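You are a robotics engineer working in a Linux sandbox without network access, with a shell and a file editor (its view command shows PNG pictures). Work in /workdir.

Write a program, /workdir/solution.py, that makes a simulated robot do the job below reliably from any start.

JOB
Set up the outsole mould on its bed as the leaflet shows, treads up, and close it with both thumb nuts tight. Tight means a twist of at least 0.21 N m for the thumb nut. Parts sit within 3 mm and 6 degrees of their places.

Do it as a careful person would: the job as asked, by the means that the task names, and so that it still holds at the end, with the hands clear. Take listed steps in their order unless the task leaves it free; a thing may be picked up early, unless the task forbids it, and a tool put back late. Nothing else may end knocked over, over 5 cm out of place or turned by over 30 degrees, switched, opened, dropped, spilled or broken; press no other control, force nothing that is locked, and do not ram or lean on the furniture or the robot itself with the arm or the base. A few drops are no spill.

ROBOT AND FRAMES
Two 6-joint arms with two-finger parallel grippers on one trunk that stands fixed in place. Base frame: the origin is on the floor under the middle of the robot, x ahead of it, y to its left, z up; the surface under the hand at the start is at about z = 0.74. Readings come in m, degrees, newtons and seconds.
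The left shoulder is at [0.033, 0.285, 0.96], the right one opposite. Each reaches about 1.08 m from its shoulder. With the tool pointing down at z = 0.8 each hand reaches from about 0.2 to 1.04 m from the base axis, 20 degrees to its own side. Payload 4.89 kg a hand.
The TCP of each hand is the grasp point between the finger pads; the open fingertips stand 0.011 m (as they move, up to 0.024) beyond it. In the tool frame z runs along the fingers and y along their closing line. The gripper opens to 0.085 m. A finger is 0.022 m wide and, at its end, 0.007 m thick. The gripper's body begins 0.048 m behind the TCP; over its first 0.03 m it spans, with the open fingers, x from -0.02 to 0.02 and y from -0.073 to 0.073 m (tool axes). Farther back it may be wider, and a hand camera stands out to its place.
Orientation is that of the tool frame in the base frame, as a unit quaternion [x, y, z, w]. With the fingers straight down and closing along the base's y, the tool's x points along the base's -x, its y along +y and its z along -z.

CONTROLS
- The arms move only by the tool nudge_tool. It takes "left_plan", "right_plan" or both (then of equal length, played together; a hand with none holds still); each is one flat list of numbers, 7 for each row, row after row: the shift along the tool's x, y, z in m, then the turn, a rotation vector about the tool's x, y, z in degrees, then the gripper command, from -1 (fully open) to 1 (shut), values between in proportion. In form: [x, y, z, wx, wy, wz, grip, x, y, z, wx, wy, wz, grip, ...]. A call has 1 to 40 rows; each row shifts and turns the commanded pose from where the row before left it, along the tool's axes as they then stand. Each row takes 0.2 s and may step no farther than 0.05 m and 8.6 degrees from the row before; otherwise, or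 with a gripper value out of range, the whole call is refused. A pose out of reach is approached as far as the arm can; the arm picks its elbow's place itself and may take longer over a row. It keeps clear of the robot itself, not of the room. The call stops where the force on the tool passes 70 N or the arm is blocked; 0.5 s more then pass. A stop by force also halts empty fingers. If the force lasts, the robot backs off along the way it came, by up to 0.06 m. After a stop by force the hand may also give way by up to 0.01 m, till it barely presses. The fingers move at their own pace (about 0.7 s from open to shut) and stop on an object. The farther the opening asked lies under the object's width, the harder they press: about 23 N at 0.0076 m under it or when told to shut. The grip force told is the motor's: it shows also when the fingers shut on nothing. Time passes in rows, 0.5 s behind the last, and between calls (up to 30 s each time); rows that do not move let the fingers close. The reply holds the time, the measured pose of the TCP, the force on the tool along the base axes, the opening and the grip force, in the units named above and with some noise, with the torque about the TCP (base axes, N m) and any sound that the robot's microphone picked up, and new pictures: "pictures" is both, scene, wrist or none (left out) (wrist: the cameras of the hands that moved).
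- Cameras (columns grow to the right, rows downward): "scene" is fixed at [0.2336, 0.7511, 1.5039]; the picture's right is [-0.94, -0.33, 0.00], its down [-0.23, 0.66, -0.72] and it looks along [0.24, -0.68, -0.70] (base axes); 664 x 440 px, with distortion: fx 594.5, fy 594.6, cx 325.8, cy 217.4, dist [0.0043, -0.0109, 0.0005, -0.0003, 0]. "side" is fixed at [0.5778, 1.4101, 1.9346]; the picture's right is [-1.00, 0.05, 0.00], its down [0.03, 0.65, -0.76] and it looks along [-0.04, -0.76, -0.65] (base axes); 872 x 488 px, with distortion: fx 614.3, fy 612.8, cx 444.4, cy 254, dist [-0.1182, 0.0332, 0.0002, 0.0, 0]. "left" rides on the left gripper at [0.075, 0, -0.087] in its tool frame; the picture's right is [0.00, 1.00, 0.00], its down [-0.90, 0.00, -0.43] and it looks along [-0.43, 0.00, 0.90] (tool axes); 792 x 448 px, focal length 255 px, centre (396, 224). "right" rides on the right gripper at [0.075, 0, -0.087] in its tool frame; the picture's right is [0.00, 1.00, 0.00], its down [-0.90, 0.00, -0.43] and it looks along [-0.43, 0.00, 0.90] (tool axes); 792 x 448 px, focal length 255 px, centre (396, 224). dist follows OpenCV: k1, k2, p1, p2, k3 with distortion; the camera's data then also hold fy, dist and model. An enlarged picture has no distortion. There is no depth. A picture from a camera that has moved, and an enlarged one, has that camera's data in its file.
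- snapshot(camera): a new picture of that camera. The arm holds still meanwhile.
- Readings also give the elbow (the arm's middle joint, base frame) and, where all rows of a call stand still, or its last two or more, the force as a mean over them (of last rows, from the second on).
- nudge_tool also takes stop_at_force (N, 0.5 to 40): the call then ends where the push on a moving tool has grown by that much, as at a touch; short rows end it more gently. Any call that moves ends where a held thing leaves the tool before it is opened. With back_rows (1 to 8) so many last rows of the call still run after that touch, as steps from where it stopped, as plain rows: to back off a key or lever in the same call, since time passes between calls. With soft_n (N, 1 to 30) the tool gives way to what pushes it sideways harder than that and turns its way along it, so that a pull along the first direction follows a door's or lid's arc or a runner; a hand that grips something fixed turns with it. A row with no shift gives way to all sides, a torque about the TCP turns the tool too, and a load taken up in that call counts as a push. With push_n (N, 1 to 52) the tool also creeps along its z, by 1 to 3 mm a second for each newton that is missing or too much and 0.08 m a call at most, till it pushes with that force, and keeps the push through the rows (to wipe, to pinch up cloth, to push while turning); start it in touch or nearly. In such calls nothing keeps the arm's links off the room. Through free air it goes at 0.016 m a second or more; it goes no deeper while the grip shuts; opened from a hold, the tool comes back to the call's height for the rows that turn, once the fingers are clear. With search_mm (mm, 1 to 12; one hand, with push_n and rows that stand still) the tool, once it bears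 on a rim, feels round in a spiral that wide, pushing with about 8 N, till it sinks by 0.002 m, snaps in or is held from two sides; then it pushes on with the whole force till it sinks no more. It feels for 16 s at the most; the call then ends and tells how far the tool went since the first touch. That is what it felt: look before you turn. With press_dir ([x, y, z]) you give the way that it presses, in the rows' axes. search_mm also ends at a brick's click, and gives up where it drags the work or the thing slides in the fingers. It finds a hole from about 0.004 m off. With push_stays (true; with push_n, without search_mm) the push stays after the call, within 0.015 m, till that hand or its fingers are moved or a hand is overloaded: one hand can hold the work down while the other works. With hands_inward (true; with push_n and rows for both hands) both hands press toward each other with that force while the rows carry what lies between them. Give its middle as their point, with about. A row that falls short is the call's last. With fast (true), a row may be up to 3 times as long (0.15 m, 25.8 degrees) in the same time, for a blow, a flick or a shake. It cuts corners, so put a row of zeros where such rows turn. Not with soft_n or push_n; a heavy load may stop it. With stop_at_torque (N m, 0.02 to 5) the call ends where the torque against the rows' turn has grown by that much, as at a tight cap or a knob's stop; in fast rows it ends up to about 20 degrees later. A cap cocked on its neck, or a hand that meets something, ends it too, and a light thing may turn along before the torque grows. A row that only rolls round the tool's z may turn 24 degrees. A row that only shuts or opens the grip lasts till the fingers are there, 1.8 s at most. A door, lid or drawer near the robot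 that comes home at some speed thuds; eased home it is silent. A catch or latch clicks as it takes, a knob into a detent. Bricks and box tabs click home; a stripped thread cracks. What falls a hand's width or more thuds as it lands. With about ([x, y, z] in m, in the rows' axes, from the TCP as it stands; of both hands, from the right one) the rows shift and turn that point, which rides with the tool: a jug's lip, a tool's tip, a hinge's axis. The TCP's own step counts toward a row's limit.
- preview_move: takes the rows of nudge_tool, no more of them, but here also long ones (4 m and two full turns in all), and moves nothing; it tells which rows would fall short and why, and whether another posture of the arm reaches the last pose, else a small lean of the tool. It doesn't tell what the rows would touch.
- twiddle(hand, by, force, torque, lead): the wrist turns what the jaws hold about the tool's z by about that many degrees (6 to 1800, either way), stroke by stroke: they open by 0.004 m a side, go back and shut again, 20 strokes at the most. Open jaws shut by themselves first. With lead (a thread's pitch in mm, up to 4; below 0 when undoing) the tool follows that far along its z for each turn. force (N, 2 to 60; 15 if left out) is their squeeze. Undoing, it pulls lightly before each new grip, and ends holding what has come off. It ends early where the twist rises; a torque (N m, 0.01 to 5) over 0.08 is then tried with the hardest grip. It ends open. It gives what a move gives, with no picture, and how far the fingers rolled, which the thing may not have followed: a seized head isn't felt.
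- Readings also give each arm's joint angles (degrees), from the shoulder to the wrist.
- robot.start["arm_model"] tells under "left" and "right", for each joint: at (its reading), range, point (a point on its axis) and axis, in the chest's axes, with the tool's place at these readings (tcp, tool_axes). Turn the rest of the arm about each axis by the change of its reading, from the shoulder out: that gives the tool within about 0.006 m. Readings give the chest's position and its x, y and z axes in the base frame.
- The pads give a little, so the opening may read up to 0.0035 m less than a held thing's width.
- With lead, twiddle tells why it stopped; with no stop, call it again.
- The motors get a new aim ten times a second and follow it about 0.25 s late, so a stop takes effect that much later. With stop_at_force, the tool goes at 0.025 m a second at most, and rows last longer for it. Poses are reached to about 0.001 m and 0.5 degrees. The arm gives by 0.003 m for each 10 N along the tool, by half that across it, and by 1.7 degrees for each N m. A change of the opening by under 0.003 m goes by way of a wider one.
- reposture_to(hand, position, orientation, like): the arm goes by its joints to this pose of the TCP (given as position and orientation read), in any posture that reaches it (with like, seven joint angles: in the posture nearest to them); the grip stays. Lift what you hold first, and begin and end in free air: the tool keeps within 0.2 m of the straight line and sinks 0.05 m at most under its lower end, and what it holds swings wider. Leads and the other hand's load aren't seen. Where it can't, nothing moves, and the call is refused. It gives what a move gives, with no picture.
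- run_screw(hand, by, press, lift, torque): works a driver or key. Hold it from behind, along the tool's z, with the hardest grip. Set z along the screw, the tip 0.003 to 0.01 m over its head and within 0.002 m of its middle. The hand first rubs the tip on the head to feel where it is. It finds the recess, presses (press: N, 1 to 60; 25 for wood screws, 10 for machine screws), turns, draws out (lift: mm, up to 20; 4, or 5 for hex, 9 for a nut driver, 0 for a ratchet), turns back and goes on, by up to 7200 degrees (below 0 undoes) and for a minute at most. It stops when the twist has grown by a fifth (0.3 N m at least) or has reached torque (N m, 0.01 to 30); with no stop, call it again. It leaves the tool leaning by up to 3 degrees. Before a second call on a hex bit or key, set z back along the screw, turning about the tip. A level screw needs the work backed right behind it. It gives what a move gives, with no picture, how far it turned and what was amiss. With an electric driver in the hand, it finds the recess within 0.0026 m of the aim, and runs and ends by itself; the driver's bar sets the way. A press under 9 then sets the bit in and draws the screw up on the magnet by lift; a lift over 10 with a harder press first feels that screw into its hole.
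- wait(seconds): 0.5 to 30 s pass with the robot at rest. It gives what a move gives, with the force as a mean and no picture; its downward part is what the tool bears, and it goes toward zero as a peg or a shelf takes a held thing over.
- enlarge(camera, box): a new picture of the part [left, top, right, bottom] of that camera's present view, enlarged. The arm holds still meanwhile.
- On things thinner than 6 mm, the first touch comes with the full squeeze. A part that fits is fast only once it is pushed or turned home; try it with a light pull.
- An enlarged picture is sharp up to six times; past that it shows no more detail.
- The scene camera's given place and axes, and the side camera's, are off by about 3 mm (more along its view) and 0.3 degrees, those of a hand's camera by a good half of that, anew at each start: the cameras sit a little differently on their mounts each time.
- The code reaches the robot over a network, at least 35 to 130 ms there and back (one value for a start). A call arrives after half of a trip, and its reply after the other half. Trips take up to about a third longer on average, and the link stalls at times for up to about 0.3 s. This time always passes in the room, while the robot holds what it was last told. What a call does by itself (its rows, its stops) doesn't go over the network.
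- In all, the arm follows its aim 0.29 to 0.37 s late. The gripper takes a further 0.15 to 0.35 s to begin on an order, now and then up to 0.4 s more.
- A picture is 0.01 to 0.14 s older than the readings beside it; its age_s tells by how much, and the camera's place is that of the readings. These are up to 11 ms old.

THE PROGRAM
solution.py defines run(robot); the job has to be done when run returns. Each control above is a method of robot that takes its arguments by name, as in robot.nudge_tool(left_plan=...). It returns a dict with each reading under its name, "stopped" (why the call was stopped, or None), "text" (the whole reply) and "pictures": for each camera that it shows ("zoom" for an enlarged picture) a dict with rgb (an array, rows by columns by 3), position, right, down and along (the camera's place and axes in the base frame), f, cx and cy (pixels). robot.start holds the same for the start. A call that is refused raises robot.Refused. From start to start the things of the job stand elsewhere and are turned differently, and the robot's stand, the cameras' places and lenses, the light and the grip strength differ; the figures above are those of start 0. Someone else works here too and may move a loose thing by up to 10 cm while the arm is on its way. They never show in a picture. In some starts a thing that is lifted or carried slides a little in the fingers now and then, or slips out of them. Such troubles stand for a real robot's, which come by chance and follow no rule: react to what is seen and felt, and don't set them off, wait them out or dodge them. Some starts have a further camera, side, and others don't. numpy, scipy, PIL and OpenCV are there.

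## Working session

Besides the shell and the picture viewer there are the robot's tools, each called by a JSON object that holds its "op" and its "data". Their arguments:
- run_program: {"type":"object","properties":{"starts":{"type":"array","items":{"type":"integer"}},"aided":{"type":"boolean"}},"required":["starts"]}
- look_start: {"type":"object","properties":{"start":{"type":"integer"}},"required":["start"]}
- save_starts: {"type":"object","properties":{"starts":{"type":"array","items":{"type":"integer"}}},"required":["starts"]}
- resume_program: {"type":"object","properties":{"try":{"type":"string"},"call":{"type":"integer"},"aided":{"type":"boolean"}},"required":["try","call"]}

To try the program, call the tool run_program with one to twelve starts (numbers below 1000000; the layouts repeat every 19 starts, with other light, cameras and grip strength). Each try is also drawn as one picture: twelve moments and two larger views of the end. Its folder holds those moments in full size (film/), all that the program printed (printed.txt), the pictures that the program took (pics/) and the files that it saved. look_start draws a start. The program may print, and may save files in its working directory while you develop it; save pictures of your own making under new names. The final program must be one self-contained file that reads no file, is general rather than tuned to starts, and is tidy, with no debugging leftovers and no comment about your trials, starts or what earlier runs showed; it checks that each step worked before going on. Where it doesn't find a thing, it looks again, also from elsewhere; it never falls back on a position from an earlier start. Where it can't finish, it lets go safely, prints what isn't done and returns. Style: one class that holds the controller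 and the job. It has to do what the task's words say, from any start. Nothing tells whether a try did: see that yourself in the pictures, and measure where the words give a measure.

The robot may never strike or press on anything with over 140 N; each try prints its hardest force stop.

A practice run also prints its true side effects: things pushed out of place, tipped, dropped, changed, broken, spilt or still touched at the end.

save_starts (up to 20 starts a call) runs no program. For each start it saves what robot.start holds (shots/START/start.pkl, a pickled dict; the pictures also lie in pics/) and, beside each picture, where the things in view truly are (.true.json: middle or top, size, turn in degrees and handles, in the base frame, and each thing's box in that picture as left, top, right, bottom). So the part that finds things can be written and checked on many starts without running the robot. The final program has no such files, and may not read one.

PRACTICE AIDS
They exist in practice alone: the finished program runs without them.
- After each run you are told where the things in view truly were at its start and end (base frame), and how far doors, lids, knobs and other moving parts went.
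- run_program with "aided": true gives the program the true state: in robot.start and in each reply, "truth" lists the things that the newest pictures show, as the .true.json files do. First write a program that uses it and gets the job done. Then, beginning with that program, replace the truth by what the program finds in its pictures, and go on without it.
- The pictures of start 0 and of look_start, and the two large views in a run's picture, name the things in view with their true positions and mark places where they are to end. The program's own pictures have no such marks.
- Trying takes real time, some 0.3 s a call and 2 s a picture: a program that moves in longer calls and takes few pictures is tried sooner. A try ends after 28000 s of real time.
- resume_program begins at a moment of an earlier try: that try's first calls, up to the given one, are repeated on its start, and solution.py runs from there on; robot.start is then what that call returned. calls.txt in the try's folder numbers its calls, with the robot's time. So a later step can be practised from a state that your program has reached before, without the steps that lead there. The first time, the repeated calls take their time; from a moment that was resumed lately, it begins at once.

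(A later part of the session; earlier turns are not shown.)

View /tmp/a.png

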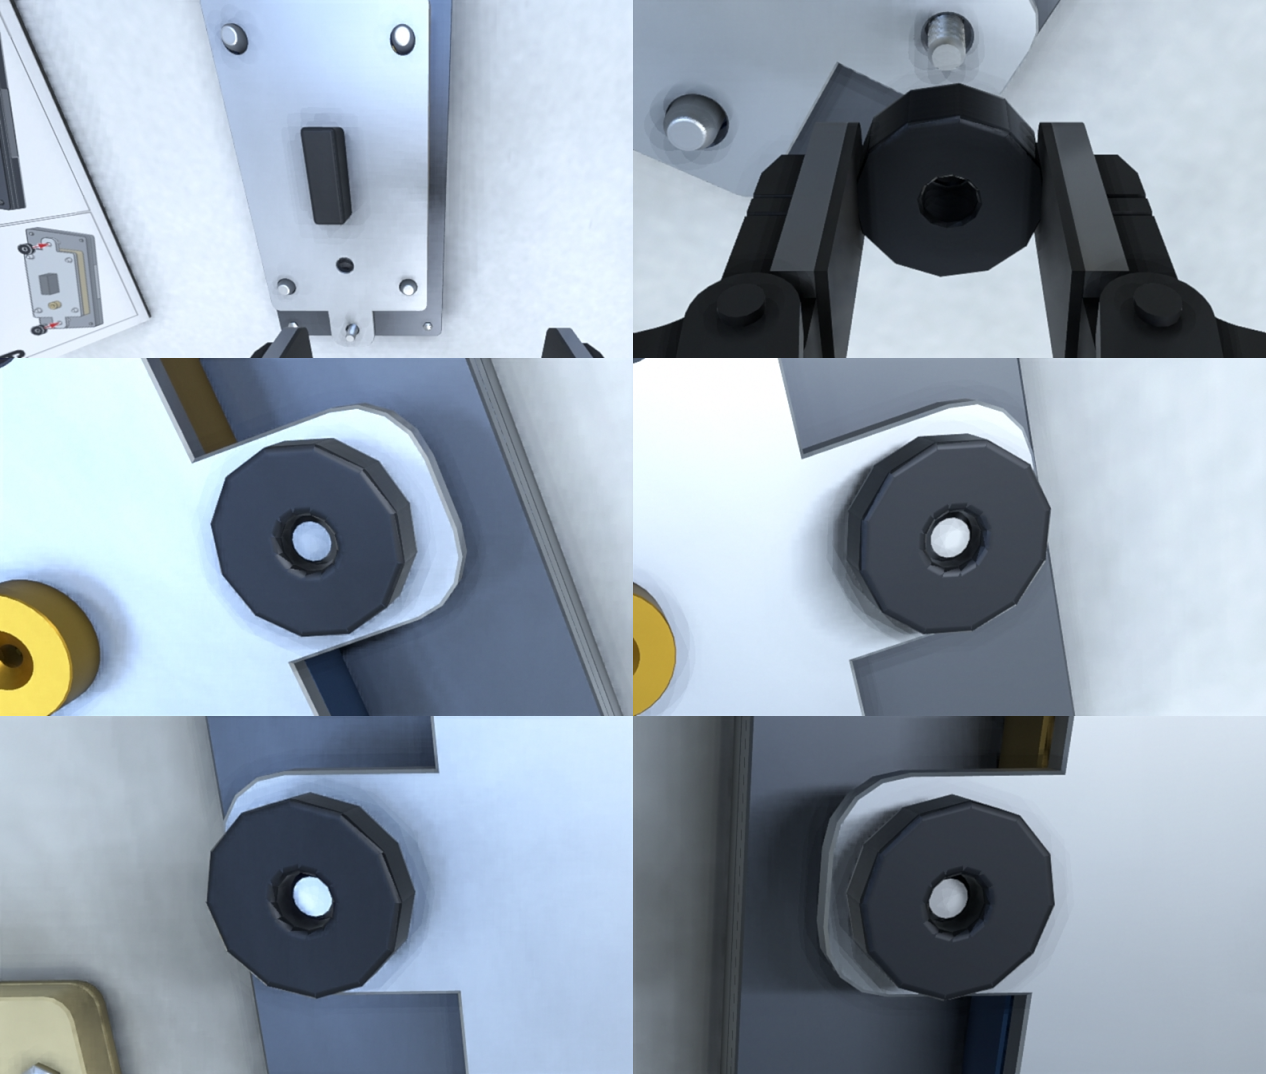

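```bash
cd /workdir; ls; wc -l src/*.py; cat dev/mk.sh; cat src/a_geometry.py src/b_shapes.py
```

```text
dev
pics
runs
shots
solution.py
src
start0
   71 src/a_geometry.py
  205 src/b_shapes.py
  107 src/c_robot.py
  223 src/d_vision.py
  422 src/e_setter.py
 1028 total
#!/bin/bash
cd /workdir && cat src/[a-z]_*.py > dev/lib.py && cat dev/lib.py dev/tail.py > solution.py
[ -n "$1" ] && cat $1 >> solution.py
[ "$1" = final ] && cp dev/lib.py solution.py
python3 -c "import ast;ast.parse(open('/workdir/solution.py').read())"
"""Sets up the outsole mould as its leaflet shows and closes it with both thumb nuts.

The hand cameras are calibrated on the bed. Parts are found, and measured on the table, in the
fingers and in their places, by fitting their edges to pictures. Poses are 4 x 4 matrices in the
base frame, in metres; the drawings of the parts are in millimetres.
"""
from functools import lru_cache
from itertools import product
from types import SimpleNamespace as Record

import cv2
import numpy as np
from scipy.fft import fft2, ifft2
from scipy.interpolate import splev, splprep
from scipy.spatial.transform import Rotation

MM = 1e-3
UP = np.array([0.0, 0.0, 1.0])


# ---------------------------------------------------------------- poses

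def pose(position=(0, 0, 0), turn=(0, 0, 0)):
    """A pose from a position and a rotation vector in degrees."""
    matrix = np.eye(4)
    matrix[:3, :3] = cv2.Rodrigues(np.radians(np.array(turn, float)))[0]
    matrix[:3, 3] = position
    return matrix


def spin(degrees):
    return pose(turn=(0, 0, degrees))


def raised(matrix, height):
    return pose((0, 0, height)) @ matrix


def inverse(matrix):
    return np.linalg.inv(matrix)


def apply(matrix, points):
    return np.asarray(points) @ matrix[:3, :3].T + matrix[:3, 3]


def unit(vectors):
    return vectors / (np.linalg.norm(vectors, axis=-1, keepdims=True) + 1e-12)


def turn_of(matrix):
    return Rotation.from_matrix(matrix[:3, :3]).as_rotvec(degrees=True)


def angle_between(a, b):
    return np.degrees(np.arccos(np.clip(unit(a) @ unit(b), -1, 1)))


def lean_of(matrix):
    return angle_between(matrix[:3, 2], UP)


def apart(a, b):
    return np.linalg.norm(a[:3, 3] - b[:3, 3])


def screw(step):
    """The pose for a small step: three shifts in metres, three turns in radians."""
    return pose(step[:3], np.degrees(step[3:]))


# ---------------------------------------------------------------- drawings of the parts

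def circle(radius, x=0.0, y=0.0):
    angle = np.linspace(0, 2 * np.pi, 48, endpoint=False)
    return np.c_[x + radius * np.cos(angle), y + radius * np.sin(angle)]


def box(x0, x1, y0, y1):
    return np.array([(x0, y0), (x1, y0), (x1, y1), (x0, y1)], float)


def along(outline, spacing):
    """Evenly spaced points of a counter-clockwise outline, and its outward normals there."""
    loop = np.vstack([outline, outline[:1]])
    run = np.r_[0, np.cumsum(np.linalg.norm(np.diff(loop, axis=0), axis=1))]
    count = max(16, int(run[-1] / spacing))
    at = (np.arange(count) + 0.5) * run[-1] / count
    before, points, after = (np.c_[np.interp(at + d, run, loop[:, 0]), np.interp(at + d, run, loop[:, 1])]
                             for d in (-0.3, 0, 0.3))
    return points, unit(after - before)[:, ::-1] * (1, -1)


def sole(inset):
    """The outline of the bed's pocket (heel at -x), shrunk by inset."""
    knots = [(83.9, 3.8), (82, 15), (74, 26.1), (58, 33.6), (38, 36), (18, 33.9), (-6, 29.6), (-18, 28.7),
             (-42, 29.9), (-62, 26.2), (-76, 17.5), (-83.1, 0), (-76, -17.5), (-62, -26.1), (-42, -29.7),
             (-18, -28.6), (-6, -29.5), (18, -33.6), (28, -34.4), (48, -31.7), (67, -23.8), (80, -12.3),
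             (83.9, 3.8)]
    curve = splprep(np.array(knots).T, s=0, per=True)[0]
    points, normals = along(np.array(splev(np.linspace(0, 1, 400, endpoint=False), curve)).T, 0.5)
    return points - inset * normals


def edge_rows(points, normals, z, face, convex, shade):
    """Edge samples: point, normal within the face, the face's side (+-z), whether the edge also shows
    from behind that face, and +1 or -1 if it is known to get lighter or darker along the normal."""
    return np.c_[points, np.full(len(points), z), normals, np.tile((face, convex, shade), (len(points), 1))]


def rim(outline, z, face=1, shade=0, spacing=2.0):
    return edge_rows(*along(outline, spacing), z, face, True, shade)


def mark(outline, z, face=1, shade=0, spacing=2.0):
    return edge_rows(*along(outline, spacing), z, face, False, shade)


def tread(outline):
    """Both edges of the dark wavy ribs within the outline of an insert."""
    y = np.arange(-36, 36, 2.0)
    phase = 2 * np.pi * (y + 0.15) / 23.3
    normals = unit(np.c_[np.ones_like(y), -2.1 * 2 * np.pi / 23.3 * np.cos(phase)])
    rows = np.vstack([edge_rows(np.c_[x + 2.1 * np.sin(phase) + 1.39 * side, y], side * normals, 15.5, 1, False, 1)
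                      for x in np.delete(-79.85 + 7.2 * np.arange(23), (7, 15)) for side in (-1, 1)])
    depth = np.array([cv2.pointPolygonTest(outline.astype(np.float32), tuple(row[:2]), True) for row in rows])
    return rows[(depth > 3) & (np.hypot(*(rows[:, :2] - BUTTON_HOLE).T) > 12.5)]


def make_shape(name, prisms, edges=(), barrels=(), grips=(), colour=None, patches=(), origin=(0, 0), seat=0.0):
    """A shape about its own origin, which lies at origin and height seat in the bed's frame.

    prisms: (outline, foot, top) that make up its body; barrels: (radius, foot, top) of a round part;
    grips: (x, y, direction of closing, width, depth below the top); patches: spots that show its colour.
    """
    shift = np.array([*origin, 0.0])
    solids, hull = [], []
    for outline, foot, top in prisms:
        outline = outline - shift[:2]
        corner = outline.min(0) - 40
        inside = np.ones(np.ceil((outline.max(0) + 40 - corner) * 2).astype(int)[::-1], np.uint8)
        cv2.fillPoly(inside, [np.round((outline - corner) * 2).astype(np.int32)], 0)
        solids.append(Record(corner=corner * MM, foot=foot * MM, top=top * MM,
                             distance=cv2.distanceTransform(inside, cv2.DIST_L2, 5) * 0.5 * MM))
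        points = along(outline, 8)[0]
        hull += [np.c_[points, np.full(len(points), z)] * MM for z in (foot, top)]
    rows, top = np.vstack(edges) if edges else np.zeros((0, 8)), max(prism[2] for prism in prisms)
    return Record(name=name, solids=solids, hull=np.vstack(hull), colour=colour,
                  size=np.linalg.norm(np.vstack(hull), axis=1).max(), height=top * MM,
                  points=(rows[:, :3] - shift) * MM, normals=np.c_[rows[:, 3:5], np.zeros(len(rows))],
                  face=rows[:, 5], convex=rows[:, 6] > 0, shade=rows[:, 7], barrels=np.array(barrels) * MM,
                  round=len(barrels) > 0, home=pose(np.array([*origin, seat]) * MM),
                  patches=(np.reshape(patches, (-1, 3)) - shift) * MM,
                  grips=[Record(point=(np.array([x, y, top - depth / 2]) - shift) * MM, bite=depth / 2 * MM,
                                closing=spin(direction)[:3, 0], width=width * MM)
                         for x, y, direction, width, depth in grips])


def make_insert(name, x0, x1, grips, holes=()):
    outline = sole(1.6)
    outline = outline[(outline[:, 0] >= x0) & (outline[:, 0] <= x1)]
    edges = [tread(outline), rim(outline, 14.6), rim(outline, 0.4, -1, spacing=4)]
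    edges += [mark(hole, z, face) for hole in holes for z, face in ((15, 1), (0, -1))]
    return make_shape(name, [(outline, 0, 16)], edges, grips=grips, colour="steel", origin=((x0 + x1) / 2, 0),
                      patches=[(x, y, 15) for x, y in circle(15, (x0 + x1) / 2)[::3]], seat=BED_TOP - 5)


def make_ring(name, side, colour):
    inner = sole(0)
    inner = inner[inner[:, 1] * side > 0.5]
    inner = inner[np.argsort(-np.arctan2(inner[:, 1] * side, inner[:, 0]))]
    outer = np.array([(99.6, 0.4), (99.6, 57), (95, 61.6), (-95, 61.6), (-99.6, 57), (-99.6, 0.4)]) * (1, side)
    outline = np.vstack([inner, outer])[::side]
    edges = [rim(outline, 19.8, spacing=3), rim(outline, 0.3, -1, spacing=8)]
    edges += [mark(circle(7, x, 47 * side), 20) for x in (-78, 78)]
    grips = [(-11, 45.3 * side, 90, 33.4, 7.5), (36, 48.3 * side, 90, 27.5, 7.5), (-44, 45.5 * side, 90, 33, 7.5)]
    return make_shape(name, [(outline, 0, 20)], edges, grips=grips, colour=colour, origin=(0, 31 * side),
                      patches=[(x, 50 * side, 20) for x in range(-60, 61, 20)], seat=BED_TOP)


def make_lid():
    quarter = np.array([(135.6, 6), (132.5, 14.5), (124, 17.6), (99.6, 17.6), (99.6, 57), (95, 61.6)])
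    half = np.vstack([quarter, quarter[::-1] * (-1, 1)])
    outline, handle = np.vstack([half, -half]), box(-22, 34, -10, 10)
    holes = [circle(7.15, *at) for at in PIN_HOLES] + [circle(5.8, *at) for at in STUDS]
    edges = [rim(outline, 6.8, spacing=5), rim(handle, 32.3), mark(circle(6.8, *SPRUE_HOLE), 7, spacing=0.7)]
    edges += [mark(hole, 7) for hole in holes]
    return make_shape("lid", [(outline, 0, 7), (handle, 7, 33)], edges, seat=BED_TOP + 20, colour="black",
                      grips=[(2, 0, 90, 20, 20), (6, 0, 0, 56, 20)], patches=[(x, 0, 33) for x in (-14, 6, 26)])


def make_round(name, barrels, edges, depth, colour, patch):
    radius = barrels[0][0]
    return make_shape(name, [(circle(r), foot, top) for r, foot, top in barrels], edges, barrels,
                      [(0, 0, direction, 2 * radius, depth) for direction in range(0, 180, 15)], colour,
                      [(x, y, patch[1]) for x, y in circle(patch[0])[::6]])


def make_bed():
    plate = box(-145, 145, -75, 75)
    edges = [rim(plate, BED_TOP, shade=1, spacing=6), mark(sole(0.3), BED_TOP, shade=1, spacing=4)]
    edges += [mark(circle(6.8, *at), BED_TOP, shade=1) for at in PIN_HOLES]
    edges += [mark(circle(3, *at), STUD_TOP, shade=-1) for at in STUDS]
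    bolts = [(circle(5, x, y), 0, BED_TOP + 3) for x in (-135, 135) for y in (-63, 63)]
    studs = [(circle(4, *at), 0, STUD_TOP) for at in STUDS]
    return make_shape("bed", [(plate, 0, BED_TOP)] + studs + bolts, edges)


TABLE = 0.74
BED_TOP, STUD_TOP, PIN_DEPTH = 25, 65.6, 14
PIN_HOLES = [(-78, 47), (78, 47), (-78, -47), (78, -47)]
STUDS = [(-118, 0), (118, 0)]
BUTTON_HOLE, SPRUE_HOLE = (-0.9, 0), (-60, 0)

BED = make_bed()
HEEL = make_insert("heel insert", -81.6, -29.2, [(-55.3, 0, 0, 52, 8), (-41, 0, 90, 56.6, 8)])
ARCH = make_insert("arch insert", -28.3, 26.8, [(-16, 0, 90, 56.5, 8), (-0.7, 0, 0, 55, 8)],
                   [circle(8.6, *BUTTON_HOLE)])
TOE = make_insert("toe insert", 27.5, 82.4, [(55, 3, 0, 54.7, 8), (38, 0.8, 84, 67.5, 8)])
BLUE_RING = make_ring("blue side ring", 1, "blue")
YELLOW_RING = make_ring("yellow side ring", -1, "yellow")
LID = make_lid()
BUTTON = make_round("size button", [(7.5, 0, 19)], [rim(circle(7.4), 18.6), rim(circle(7.4), 0.7, -1)],
                    8, "orange", (5.8, 19))
PIN = make_round("guide pin", [(6, 3, 43), (3.7, 0, 46)],
                 [mark(circle(3.7), 46), rim(circle(6), 43), rim(circle(6), 3, -1), mark(circle(3.7), 0, -1)],
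                 22, "steel", (2, 46))
BUSH = make_round("sprue bush", [(11, 7, 19), (6, 0, 7)],
                  [rim(circle(10.8), 18.8), mark(circle(5), 19), rim(circle(10.9), 7.2, -1), mark(circle(5.5), 0, -1)],
                  9.5, "yellow", (8, 19))
NUT = make_round("thumb nut", [(14.7, 4, 16), (9, 0, 4)],
                 [rim(circle(14.6), 15.7), mark(circle(4.4), 16), rim(circle(14.6), 4.3, -1), mark(circle(9), 0, -1)],
                 10, "black", (10, 16))

# Bounds on a colour's tint: its lightness, red against green and red against blue.
COLOURS = {"steel": ((-1.3, -0.25, -0.6), (9, 0.2, 0.35)), "black": ((-9, -0.3, -0.6), (-0.55, 0.25, 0.3)),
           "blue": ((-9, -9, -9), (9, 0, -0.25)), "yellow": ((-9, -0.2, 0.15), (9, 0.37, 9)),
           "orange": ((-9, 0.3, 0.3), (9, 9, 9))}


def make_seat(shape, at=(0, 0), height=0, entry=0, drop=0, on=None):
    """A part's place, on the bed or on another part. Entry is how far above it the part first engages; drop is
    the last of the way, which the fingers cannot follow."""
    return Record(shape=shape, pose=pose(np.array([*at, height]) * MM) @ shape.home, entry=entry * MM,
                  drop=drop * MM, on=on)


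# The steps of the leaflet, in its order.
SEATS = ([make_seat(HEEL, entry=5), make_seat(TOE, entry=5), make_seat(ARCH, entry=16),
          make_seat(BUTTON, BUTTON_HOLE, BED_TOP - 5, entry=16, drop=7, on=ARCH)]
         + [make_seat(PIN, at, BED_TOP - PIN_DEPTH, entry=PIN_DEPTH) for at in PIN_HOLES]
         + [make_seat(ring, entry=46 - PIN_DEPTH) for ring in (BLUE_RING, YELLOW_RING)]
         + [make_seat(LID, entry=21), make_seat(BUSH, SPRUE_HOLE, BED_TOP + 20, entry=7, on=LID)]
         + [make_seat(NUT, at, BED_TOP + 27, entry=STUD_TOP - BED_TOP - 27) for at in STUDS])

# What stands fixed at the station, in the bed's frame, and the walls behind it and at its toe end.
FIXTURES = [(make_shape("pin rack", [(box(180, 438, 20, 62), 0, 20)]), np.eye(4)),
            (make_shape("trial outsoles", [(box(350, 535, 205, 390), 0, 10)]), np.eye(4)),
            (make_shape("leaflet", [(np.array([(190, 0), (410, 0), (410, 275), (360, 275), (190, 35)], float), -165, 345)]),
             pose(turn=np.full(3, 120 / np.sqrt(3))))]
SIDE_WALL, BACK_WALL, TABLE_FRONT = 0.6, 0.42, -0.385


def distance_to(shape, matrix, points):
    """How far each point is from the body of the shape at that pose; 0 inside."""
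    local = apply(inverse(matrix), points)
    nearest = np.full(local.shape[:-1], np.inf)
    for solid in shape.solids:
        cell = (local[..., :2] - solid.corner) / (0.5 * MM)
        index = np.clip(cell.round(), 0, np.array(solid.distance.shape[::-1]) - 1).astype(int)
        beyond = np.maximum(np.linalg.norm(cell - index, axis=-1) - 1, 0) * 0.5 * MM
        over = np.maximum(0, np.maximum(local[..., 2] - solid.top, solid.foot - local[..., 2]))
        nearest = np.minimum(nearest, np.hypot(solid.distance[index[..., 1], index[..., 0]] + beyond, over))
    return nearest
```

```bash
cd /workdir; cat src/c_robot.py src/d_vision.py
```

```text
# ---------------------------------------------------------------- the hand and the arm

OPEN, RELEASE = 0.085, 0.01
FINGERS_DOWN = pose(turn=(0, 180, 0))
CAMERA_MOUNT = pose((0.075, 0, -0.0873), (0, -25.5, 0)) @ spin(90)
SIDE = {"left": 1, "right": -1}
ARM_BASE = np.array([0.06, 0.42, 0.96])
WRIST_RADIUS, ROLL_RANGE = 0.06, 168
WAITING_PLACE = np.array([0.33, 0.39, 1.0])
WAITING_HAND = make_shape("waiting hand", [(box(-110, 110, -85, 85), -20, 450)])

# Views of the bed as (yaw, pitch, distance, shift aside), and spots to survey as (aside, ahead) of the bed.
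CALIBRATION_VIEWS = [(0, 0, 0.31, 0), (0, -25, 0.21, 0.05), (-50, 10, 0.24, -0.12), (-100, 0, 0.19, 0.03),
                     (-20, 0, 0.2, 0.14), (55, -15, 0.3, -0.08), (110, 0, 0.22, 0.06)]
SURVEY_SPOTS = [(0.12, y) for y in (0.22, 0.07, -0.08, -0.23)] + [(0.36, y) for y in (-0.23, -0.08, 0.07, 0.22)]


def fingertip(opening):
    """How far the fingertips stand beyond the TCP; they swing forward as they close."""
    return np.sqrt(0.05715 ** 2 - (opening / 2 - 0.0053) ** 2) - 0.0326


@lru_cache(maxsize=None)
def hand_spheres(opening):
    """Spheres (x, y, z, radius in the tool frame) that fill the hand at that opening."""
    half, tip = opening / 2 / MM, fingertip(opening) / MM
    finger = [(x, half + 3.6, tip - z, 3.6) for x in (-7.7, -3.9, 0, 3.9, 7.7) for z in (3.4, 8, 14, 20, 27, 34)]
    finger += [(x, half + 9, tip - z, 5) for x in (-3.5, 3.5) for z in (11, 18, 26, 34)]
    finger += [(x, half + y, tip - 47, 9) for x in (-9, 0, 9) for y in (7, 22)]
    finger += [(x, (1 - t) * (half + 22) + t * 61, (1 - t) * (tip - 47) - t * 72, 12) for x in (-6, 6)
               for t in (0.33, 0.67, 1)]
    finger.append((0, 18, -70, 22))
    body = [(0, 0, z, 40) for z in (-100, -130, -165, -200)] + [(0, 0, -250, 52)]
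    cameras = [(81, 0, -99, 22), (52, 0, -113, 14), (-42, 0, -92, 20), (-42, 0, -112, 20)]
    return np.vstack([finger, np.array(finger) * (1, -1, 1, 1), body, cameras]) * MM


def arm_posture(hand, tools):
    """For tool poses (n x 4 x 4): the reach that is left, the last joint's angle and the wrist's spheres."""
    base = ARM_BASE * (1, SIDE[hand], 1)
    wrist = tools[:, :3, 3] - 0.242 * tools[:, :3, 2] - base
    span = np.maximum(np.hypot(wrist[:, 0], wrist[:, 1]), 0.135)
    heading = np.arctan2(wrist[:, 1], wrist[:, 0]) + SIDE[hand] * np.arcsin(0.134 / span)
    across = np.c_[-np.sin(heading), np.cos(heading), np.zeros(len(heading))]
    ahead = unit(np.cross(tools[:, :3, 2], across))
    knuckle = wrist - 0.1 * ahead
    stretch = np.linalg.norm(knuckle + SIDE[hand] * 0.134 * across, axis=1)
    roll = np.degrees(np.arctan2((tools[:, :3, 1] * ahead).sum(1), -(tools[:, :3, 0] * ahead).sum(1)))
    centres = np.stack([knuckle + SIDE[hand] * out * across for out in (0, 0.075, 0.147)], 1) + base
    return np.minimum(0.817 - stretch, stretch - 0.17), roll, centres


def tool_pose(position, yaw=0.0, pitch=0.0):
    """Fingers down, turned by yaw about the vertical and leaning by pitch about their closing line."""
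    return pose(position, (0, 0, yaw)) @ pose(turn=(0, pitch, 0)) @ FINGERS_DOWN


def viewpoint(point, yaw, pitch, distance, aside=0.0):
    """The tool pose whose camera has the point that far off, and clear of the fingers in its picture."""
    within = CAMERA_MOUNT[:3, 3] + distance * unit(np.array([-0.18, 0, 1])) + (0, aside, 0)
    return tool_pose(point, yaw, pitch) @ pose(-within)


def grasps(shape, matrix):
    """Ways to grip the shape where it lies: the tool's pose, the width gripped and how unwelcome the way is."""
    grips = [(grip, matrix[:3, :3] @ grip.closing, 0.4 * rank * (not shape.round))
             for rank, grip in enumerate(shape.grips)]
    if shape.round and 10 < lean_of(matrix) < 170:
        grips = [(shape.grips[0], unit(np.cross(UP, matrix[:3, 2])), 0)]
    floor = apply(matrix, shape.hull)[:, 2].min() + 1.5 * MM
    for (grip, closing, cost), sense, pitch in product(grips, (1, -1), (0, 15, -15, 30, -30, 45, -45)):
        if abs(closing[2]) < 0.6:
            across = unit(np.cross(UP, sense * closing))
            tool = pose(apply(matrix, grip.point))
            tool[:3, :3] = np.c_[across, sense * closing, np.cross(across, sense * closing)]
            tool = tool @ pose(turn=(0, pitch, 0)) @ pose((0, 0, grip.bite - fingertip(grip.width)))
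            lowest = lowest_point(tool, hand_spheres(grip.width))
            yield raised(tool, max(0, floor - lowest)), grip.width, cost + (abs(pitch) / 15) ** 1.5


def lowest_point(tool, spheres):
    return (apply(tool, spheres[:, :3])[:, 2] - spheres[:, 3]).min()


def equivalents(shape, matrix):
    """All poses in which the shape fills the same place."""
    poses = [matrix @ spin(angle) for angle in (range(0, 360, 15) if shape.round else [0])]
    return poses + [at @ pose((0, 0, shape.height), (180, 0, 0)) for at in poses if shape is PIN]


def yaw_and_lean(tool):
    upright = tool @ FINGERS_DOWN
    yaw = np.degrees(np.arctan2(upright[1, 0] - upright[0, 1], upright[0, 0] + upright[1, 1]))
    return yaw, turn_of(spin(-yaw) @ upright)


def glide(start, goal, extra_turn=0.0, step=0.04, step_degrees=8.0):
    """Tool poses on the straight line from start to goal, with a gentle start and stop."""
    (yaw0, lean0), (yaw1, lean1) = yaw_and_lean(start), yaw_and_lean(goal)
    sweep = (yaw1 - yaw0 + 180) % 360 - 180 + extra_turn
    need = max(apart(start, goal) / step, np.hypot(sweep, np.linalg.norm(lean1 - lean0)) / step_degrees)
    count = int(np.ceil(need)) + (2 if need > 0.5 else 0)
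    pace = np.minimum(np.minimum(np.arange(1, count + 1), np.arange(count, 0, -1)), 3)
    return [pose(start[:3, 3] + t * (goal[:3, 3] - start[:3, 3]), (0, 0, yaw0 + t * sweep))
            @ pose(turn=lean0 + t * (lean1 - lean0)) @ FINGERS_DOWN for t in np.cumsum(pace) / pace.sum()]


# ---------------------------------------------------------------- pictures

def project(view, points):
    local = apply(inverse(view.camera), points)
    return local[..., :2] / np.maximum(local[..., 2:], 1e-3) * view.f + view.centre


def in_frame(view, pixels, border=3):
    return ((pixels > border) & (pixels < np.array(view.rgb.shape[1::-1]) - 1 - border)).all(-1)


def sample(view, pixels, blur):
    """Colours at the pixels (rows x columns x 2) of the picture, smoothed over about blur pixels."""
    level = max(0, int(round(2 * np.log2(max(blur, 0.1) / 0.8))))
    if level not in view.blurred:
        view.blurred[level] = cv2.GaussianBlur(view.rgb.astype(np.float32), (0, 0), 0.8 * 2 ** (level / 2))
    return cv2.remap(view.blurred[level], pixels.astype(np.float32), None, cv2.INTER_LINEAR,
                     borderMode=cv2.BORDER_REPLICATE)


def behind_hand(view, points):
    """Which points the camera's own hand hides."""
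    spheres = hand_spheres(view.opening)
    spheres = spheres[spheres[:, 2] > -0.08]
    centres = apply(view.tool, spheres[:, :3]) - view.camera[:3, 3]
    rays = points - view.camera[:3, 3]
    depth = unit(rays) @ centres.T
    hits = (centres ** 2).sum(1) - depth ** 2 < (spheres[:, 3] + 0.8 * MM) ** 2
    return (hits & (depth < np.linalg.norm(rays, axis=1)[:, None] + 3 * MM)).any(1)


def visible_edges(shape, matrix, eye):
    """Points of the edges that show from eye, the directions across and along them, and their shades."""
    local_eye = apply(inverse(matrix), eye)
    to_eye = local_eye - shape.points
    shows = (to_eye[:, 2] * shape.face > 0) | (shape.convex & ((to_eye * shape.normals).sum(1) > 0))
    points, normals, shade = shape.points[shows], shape.normals[shows], shape.shade[shows]
    tangents = np.cross(UP, normals)
    for radius, foot, top in shape.barrels[:1]:
        off_axis = np.hypot(*local_eye[:2])
        if off_axis < 0.15 * abs(local_eye[2]):
            continue
        heights = np.arange(foot + MM, top, 2 * MM)
        for side in (-1, 1):
            angle = np.arctan2(local_eye[1], local_eye[0]) + side * np.arccos(radius / off_axis)
            outward = np.tile((np.cos(angle), np.sin(angle), 0), (len(heights), 1))
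            points = np.vstack([points, radius * outward + heights[:, None] * UP])
            normals, tangents = np.vstack([normals, outward]), np.vstack([tangents, 0 * outward + UP])
            shade = np.r_[shade, 0 * heights]
    across = unit(np.cross(points - local_eye, tangents))
    across *= np.where((across * normals).sum(1) < 0, -1, 1)[:, None]
    return apply(matrix, points), across @ matrix[:3, :3].T, tangents @ matrix[:3, :3].T, shade


def find_edges(view, shape, matrix, reach):
    """Looks up to reach to either side of each visible edge point for the edge in the picture.

    Gives the points, the directions looked along, the offsets found (nan for none) and the shades.
    """
    eye = view.camera[:3, 3]
    points, across, tangents, shade = visible_edges(shape, matrix, eye)
    keep = in_frame(view, project(view, points), 5) & ~behind_hand(view, points)
    points, across, tangents, shade = points[keep], across[keep], tangents[keep], shade[keep]
    if not len(points):
        return points, across, shade, shade
    pixel = np.mean((points - eye) @ view.camera[:3, 2]) / view.f
    reach = max(reach, 1.5 * pixel)
    step = max(reach / 10, pixel / 2)
    offsets = np.arange(-int(reach / step) - 2, int(reach / step) + 3) * step
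    line = points[:, None] + offsets[:, None] * across[:, None]
    shift = max(0.4 * MM, pixel) * tangents[:, None]
    before, middle, after = (sample(view, project(view, line + k * shift), step / pixel) for k in (-1, 0, 1))
    profile = (before + middle + after) / 3
    slope = profile[:, 2:] - profile[:, :-2]
    strength = np.where(shade[:, None] == 0, np.linalg.norm(slope, axis=2) / np.sqrt(3), shade[:, None] * slope.mean(2))
    peaks = (strength[:, 1:-1] >= strength[:, :-2]) & (strength[:, 1:-1] > strength[:, 2:])
    nearness = np.exp(-0.5 * (offsets[2:-2] / reach) ** 2)
    best = np.argmax(peaks * np.maximum(strength[:, 1:-1], 0) * nearness, axis=1)
    row = np.arange(len(best))
    low, peak, high = (strength[row, best + k] for k in range(3))
    offset = offsets[best + 2] + step * np.clip((high - low) / (2 * (2 * peak - low - high) + 1e-6), -0.5, 0.5)
    lengthwise = np.linalg.norm((after - before)[row, best + 2], axis=1) / np.sqrt(3) / np.linalg.norm(shift[0])
    found = peaks[row, best] & (peak > 2.5) & (lengthwise < 0.6 * peak / step)
    return points, across, np.where(found, offset, np.nan), shade


def lever(points, across, frame):
    """How much a step of the frame, in its own axes, moves each point along its direction."""
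    local, direction = apply(inverse(frame), points), across @ frame[:3, :3]
    return np.c_[direction, np.cross(local, direction)]


def robust_step(matrix, offsets, scale, spread, so_far):
    """Solves matrix @ step = offsets despite outliers; so_far + step is held to within about spread."""
    step = np.zeros(matrix.shape[1])
    for widen in (4, 2, 1, 1):
        weights = 1 / (1 + ((offsets - matrix @ step) / (widen * scale)) ** 2) / (0.6 * MM) ** 2
        step = np.linalg.solve((matrix.T * weights) @ matrix + np.diag(spread ** -2.0),
                               (matrix.T * weights) @ offsets - so_far / spread ** 2)
    return step


def spread_of(shifts, turns):
    return np.r_[np.array(shifts) * MM, np.radians(turns)]


RESTING = spread_of((20, 20, 0.01), (0.01, 0.01, 30))


def fit(views, shape, matrix, spread=RESTING, axes=np.eye(4), reaches=(3, 2, 1.2, 0.8)):
    """Moves the pose, by about spread along and about the given axes, until its edges meet the pictures'."""
    frame = axes.copy()
    frame[:3, 3] = apply(matrix, (0, 0, shape.height / 2))
    within, moved = inverse(frame) @ matrix, np.zeros(6)
    for reach in np.array(reaches) * MM:
        points, across, offsets, _ = map(np.concatenate, zip(*(find_edges(view, shape, frame @ within, reach)
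                                                               for view in views)))
        found = np.isfinite(offsets)
        step = robust_step(lever(points[found], across[found], frame), offsets[found], reach / 4, spread, moved)
        frame, moved = frame @ screw(step), moved + step
    return frame @ within


def calibrate(views, bed):
    """The pose of the bed, and the place of each camera on its hand, that fit all these views of the bed."""
    mounts, moved = dict.fromkeys(SIDE, CAMERA_MOUNT), np.zeros(18)
    spread = np.r_[spread_of((20, 20, 5), (0.01, 0.01, 10)), np.tile(spread_of((2, 2, 4), (0.3, 0.3, 0.3)), 2)]
    for reach in np.array((6, 4, 3, 2, 1.2, 0.8, 0.8)) * MM:
        rows, offsets = [], []
        for view in views:
            view.camera = view.tool @ mounts[view.hand]
            points, across, offset, _ = find_edges(view, BED, bed, reach)
            levers = [lever(points, across, bed)]
            levers += [-lever(points, across, view.camera) * (hand == view.hand) for hand in SIDE]
            rows.append(np.hstack(levers)[np.isfinite(offset)])
            offsets.append(offset[np.isfinite(offset)])
        step = robust_step(np.vstack(rows), np.concatenate(offsets), reach / 4, spread, moved)
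        bed, moved = bed @ screw(step[:6]), moved + step
        mounts = {hand: mounts[hand] @ screw(own) for hand, own in zip(SIDE, step[6:].reshape(2, 6))}
    return bed, mounts


def agreement(views, shape, matrix):
    """From 0 to 1, how much of the shape at that pose the pictures show."""
    _, _, offsets, shade = map(np.concatenate, zip(*(find_edges(view, shape, matrix, 1.5 * MM) for view in views)))
    if len(offsets) < 0.2 * len(shape.points):
        return 0.0
    met = np.abs(np.nan_to_num(offsets, nan=1.0)) < 0.6 * MM
    return float(np.mean([met[group].mean() for group in (shade == 0, shade != 0) if group.sum() > 0.1 * len(met)]))


def showing(views, shape, matrix):
    """The views that have a good part of the shape in their frame."""
    return [view for view in views if in_frame(view, project(view, apply(matrix, shape.hull))).mean() > 0.3]


def has_colour(views, shape, matrix):
    """Whether the shape's colour shows at that pose, judged against each picture's usual level."""
    ratios = []
    for view in views:
        pixels = project(view, apply(matrix, shape.patches))
        usual = np.percentile(view.rgb[::8, ::8], 70, axis=(0, 1))
        ratios += list((sample(view, pixels[None], 1)[0][in_frame(view, pixels)] + 5) / (usual + 5))
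    if not ratios:
        return False
    red, green, blue = np.log(np.median(ratios, axis=0))
    tint, (low, high) = np.array([(red + green + blue) / 3, red - green, red - blue]), COLOURS[shape.colour]
    return bool((tint > low).all() and (tint < high).all())


def gradient_field(views, height, corner, cells, cell):
    """Directions of the edges on a level plane as complex numbers: with their sense, and doubled without."""
    x, y = np.meshgrid(*(corner[k] + np.arange(cells[k]) * cell for k in (0, 1)))
    grid = np.dstack([x, y, np.full(x.shape, height)])
    signed, unsigned, total = np.zeros(x.shape, np.complex64), np.zeros(x.shape, np.complex64), 1e-6
    for view in views:
        pixels = project(view, grid)
        drop = view.camera[2, 3] - height
        colours = sample(view, pixels, 0.5 * cell * view.f / drop)
        slope = cv2.Sobel(colours, cv2.CV_32F, 1, 0, scale=0.25) + 1j * cv2.Sobel(colours, cv2.CV_32F, 0, 1, scale=0.25)
        grey, doubled = slope.mean(2), (slope ** 2).mean(2)
        weight = in_frame(view, pixels) * (drop / np.linalg.norm(grid - view.camera[:3, 3], axis=2)) ** 3
        signed += weight * grey / (np.abs(grey) + 6)
        unsigned += weight * doubled / (np.abs(doubled) + 36)
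        total = total + weight
    return signed / total, unsigned / total


def candidates(views, shape, rest, area, count):
    """The likeliest poses of the shape, lying as in rest but anywhere in the area (x0, y0, x1, y1)."""
    cell = (1 if shape.size < 0.06 else 2) * MM
    points, across, _, shade = visible_edges(shape, rest, rest[:3, 3] + 100 * UP)
    height = np.percentile(points[:, 2], 70)
    level = np.abs(points[:, 2] - height) < 4 * MM
    spots, normals = ((v[level, 0] + 1j * v[level, 1]) for v in (points - rest[:3, 3], across))
    shade = shade[level]
    half = int(np.abs(spots).max() / cell) + 2
    corner = np.array(area[:2]) - half * cell
    cells = [cv2.getOptimalDFTSize(int(extent / cell) + 2 * half) for extent in np.subtract(area[2:], area[:2])]
    spectra = [fft2(field) for field in gradient_field(views, height, corner, cells, cell)]
    groups = [(spectrum, members, power) for spectrum, members, power in zip(spectra, (shade != 0, shade == 0), (1, 2))
              if members.any()]
    upright_round = shape.round and abs(rest[2, 2]) > 0.99
    best, best_yaw = np.zeros(cells[::-1]), np.zeros(cells[::-1])
    for yaw in [0] if upright_round else np.arange(0, 360, min(10, np.degrees(2.2 / half))):
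        turned = np.exp(1j * np.radians(yaw))
        column, row = (np.round(part(spots * turned / cell)).astype(int) for part in (np.real, np.imag))
        product = 0
        for spectrum, members, power in groups:
            template = np.zeros(cells[::-1], np.complex64)
            values = (normals * turned) ** power * np.where(shade == 0, 1, shade)
            np.add.at(template, (row[members], column[members]), values[members] / members.sum())
            product = product + spectrum * np.conj(fft2(template)) / len(groups)
        score = ifft2(product).real
        best_yaw, best = np.where(score > best, yaw, best_yaw), np.maximum(score, best)
    best[:half], best[-half:], best[:, :half], best[:, -half:] = 0, 0, 0, 0
    rows, columns = np.nonzero((best > 0.1) & (best == cv2.dilate(best, np.ones((7, 7), np.uint8))))
    order = np.argsort(-best[rows, columns])[:count]
    flat = pose((*-rest[:2, 3], 0)) @ rest
    return [pose((*(corner + cell * np.array([c, r])), 0), (0, 0, best_yaw[r, c])) @ flat
            for r, c in zip(rows[order], columns[order])]
```

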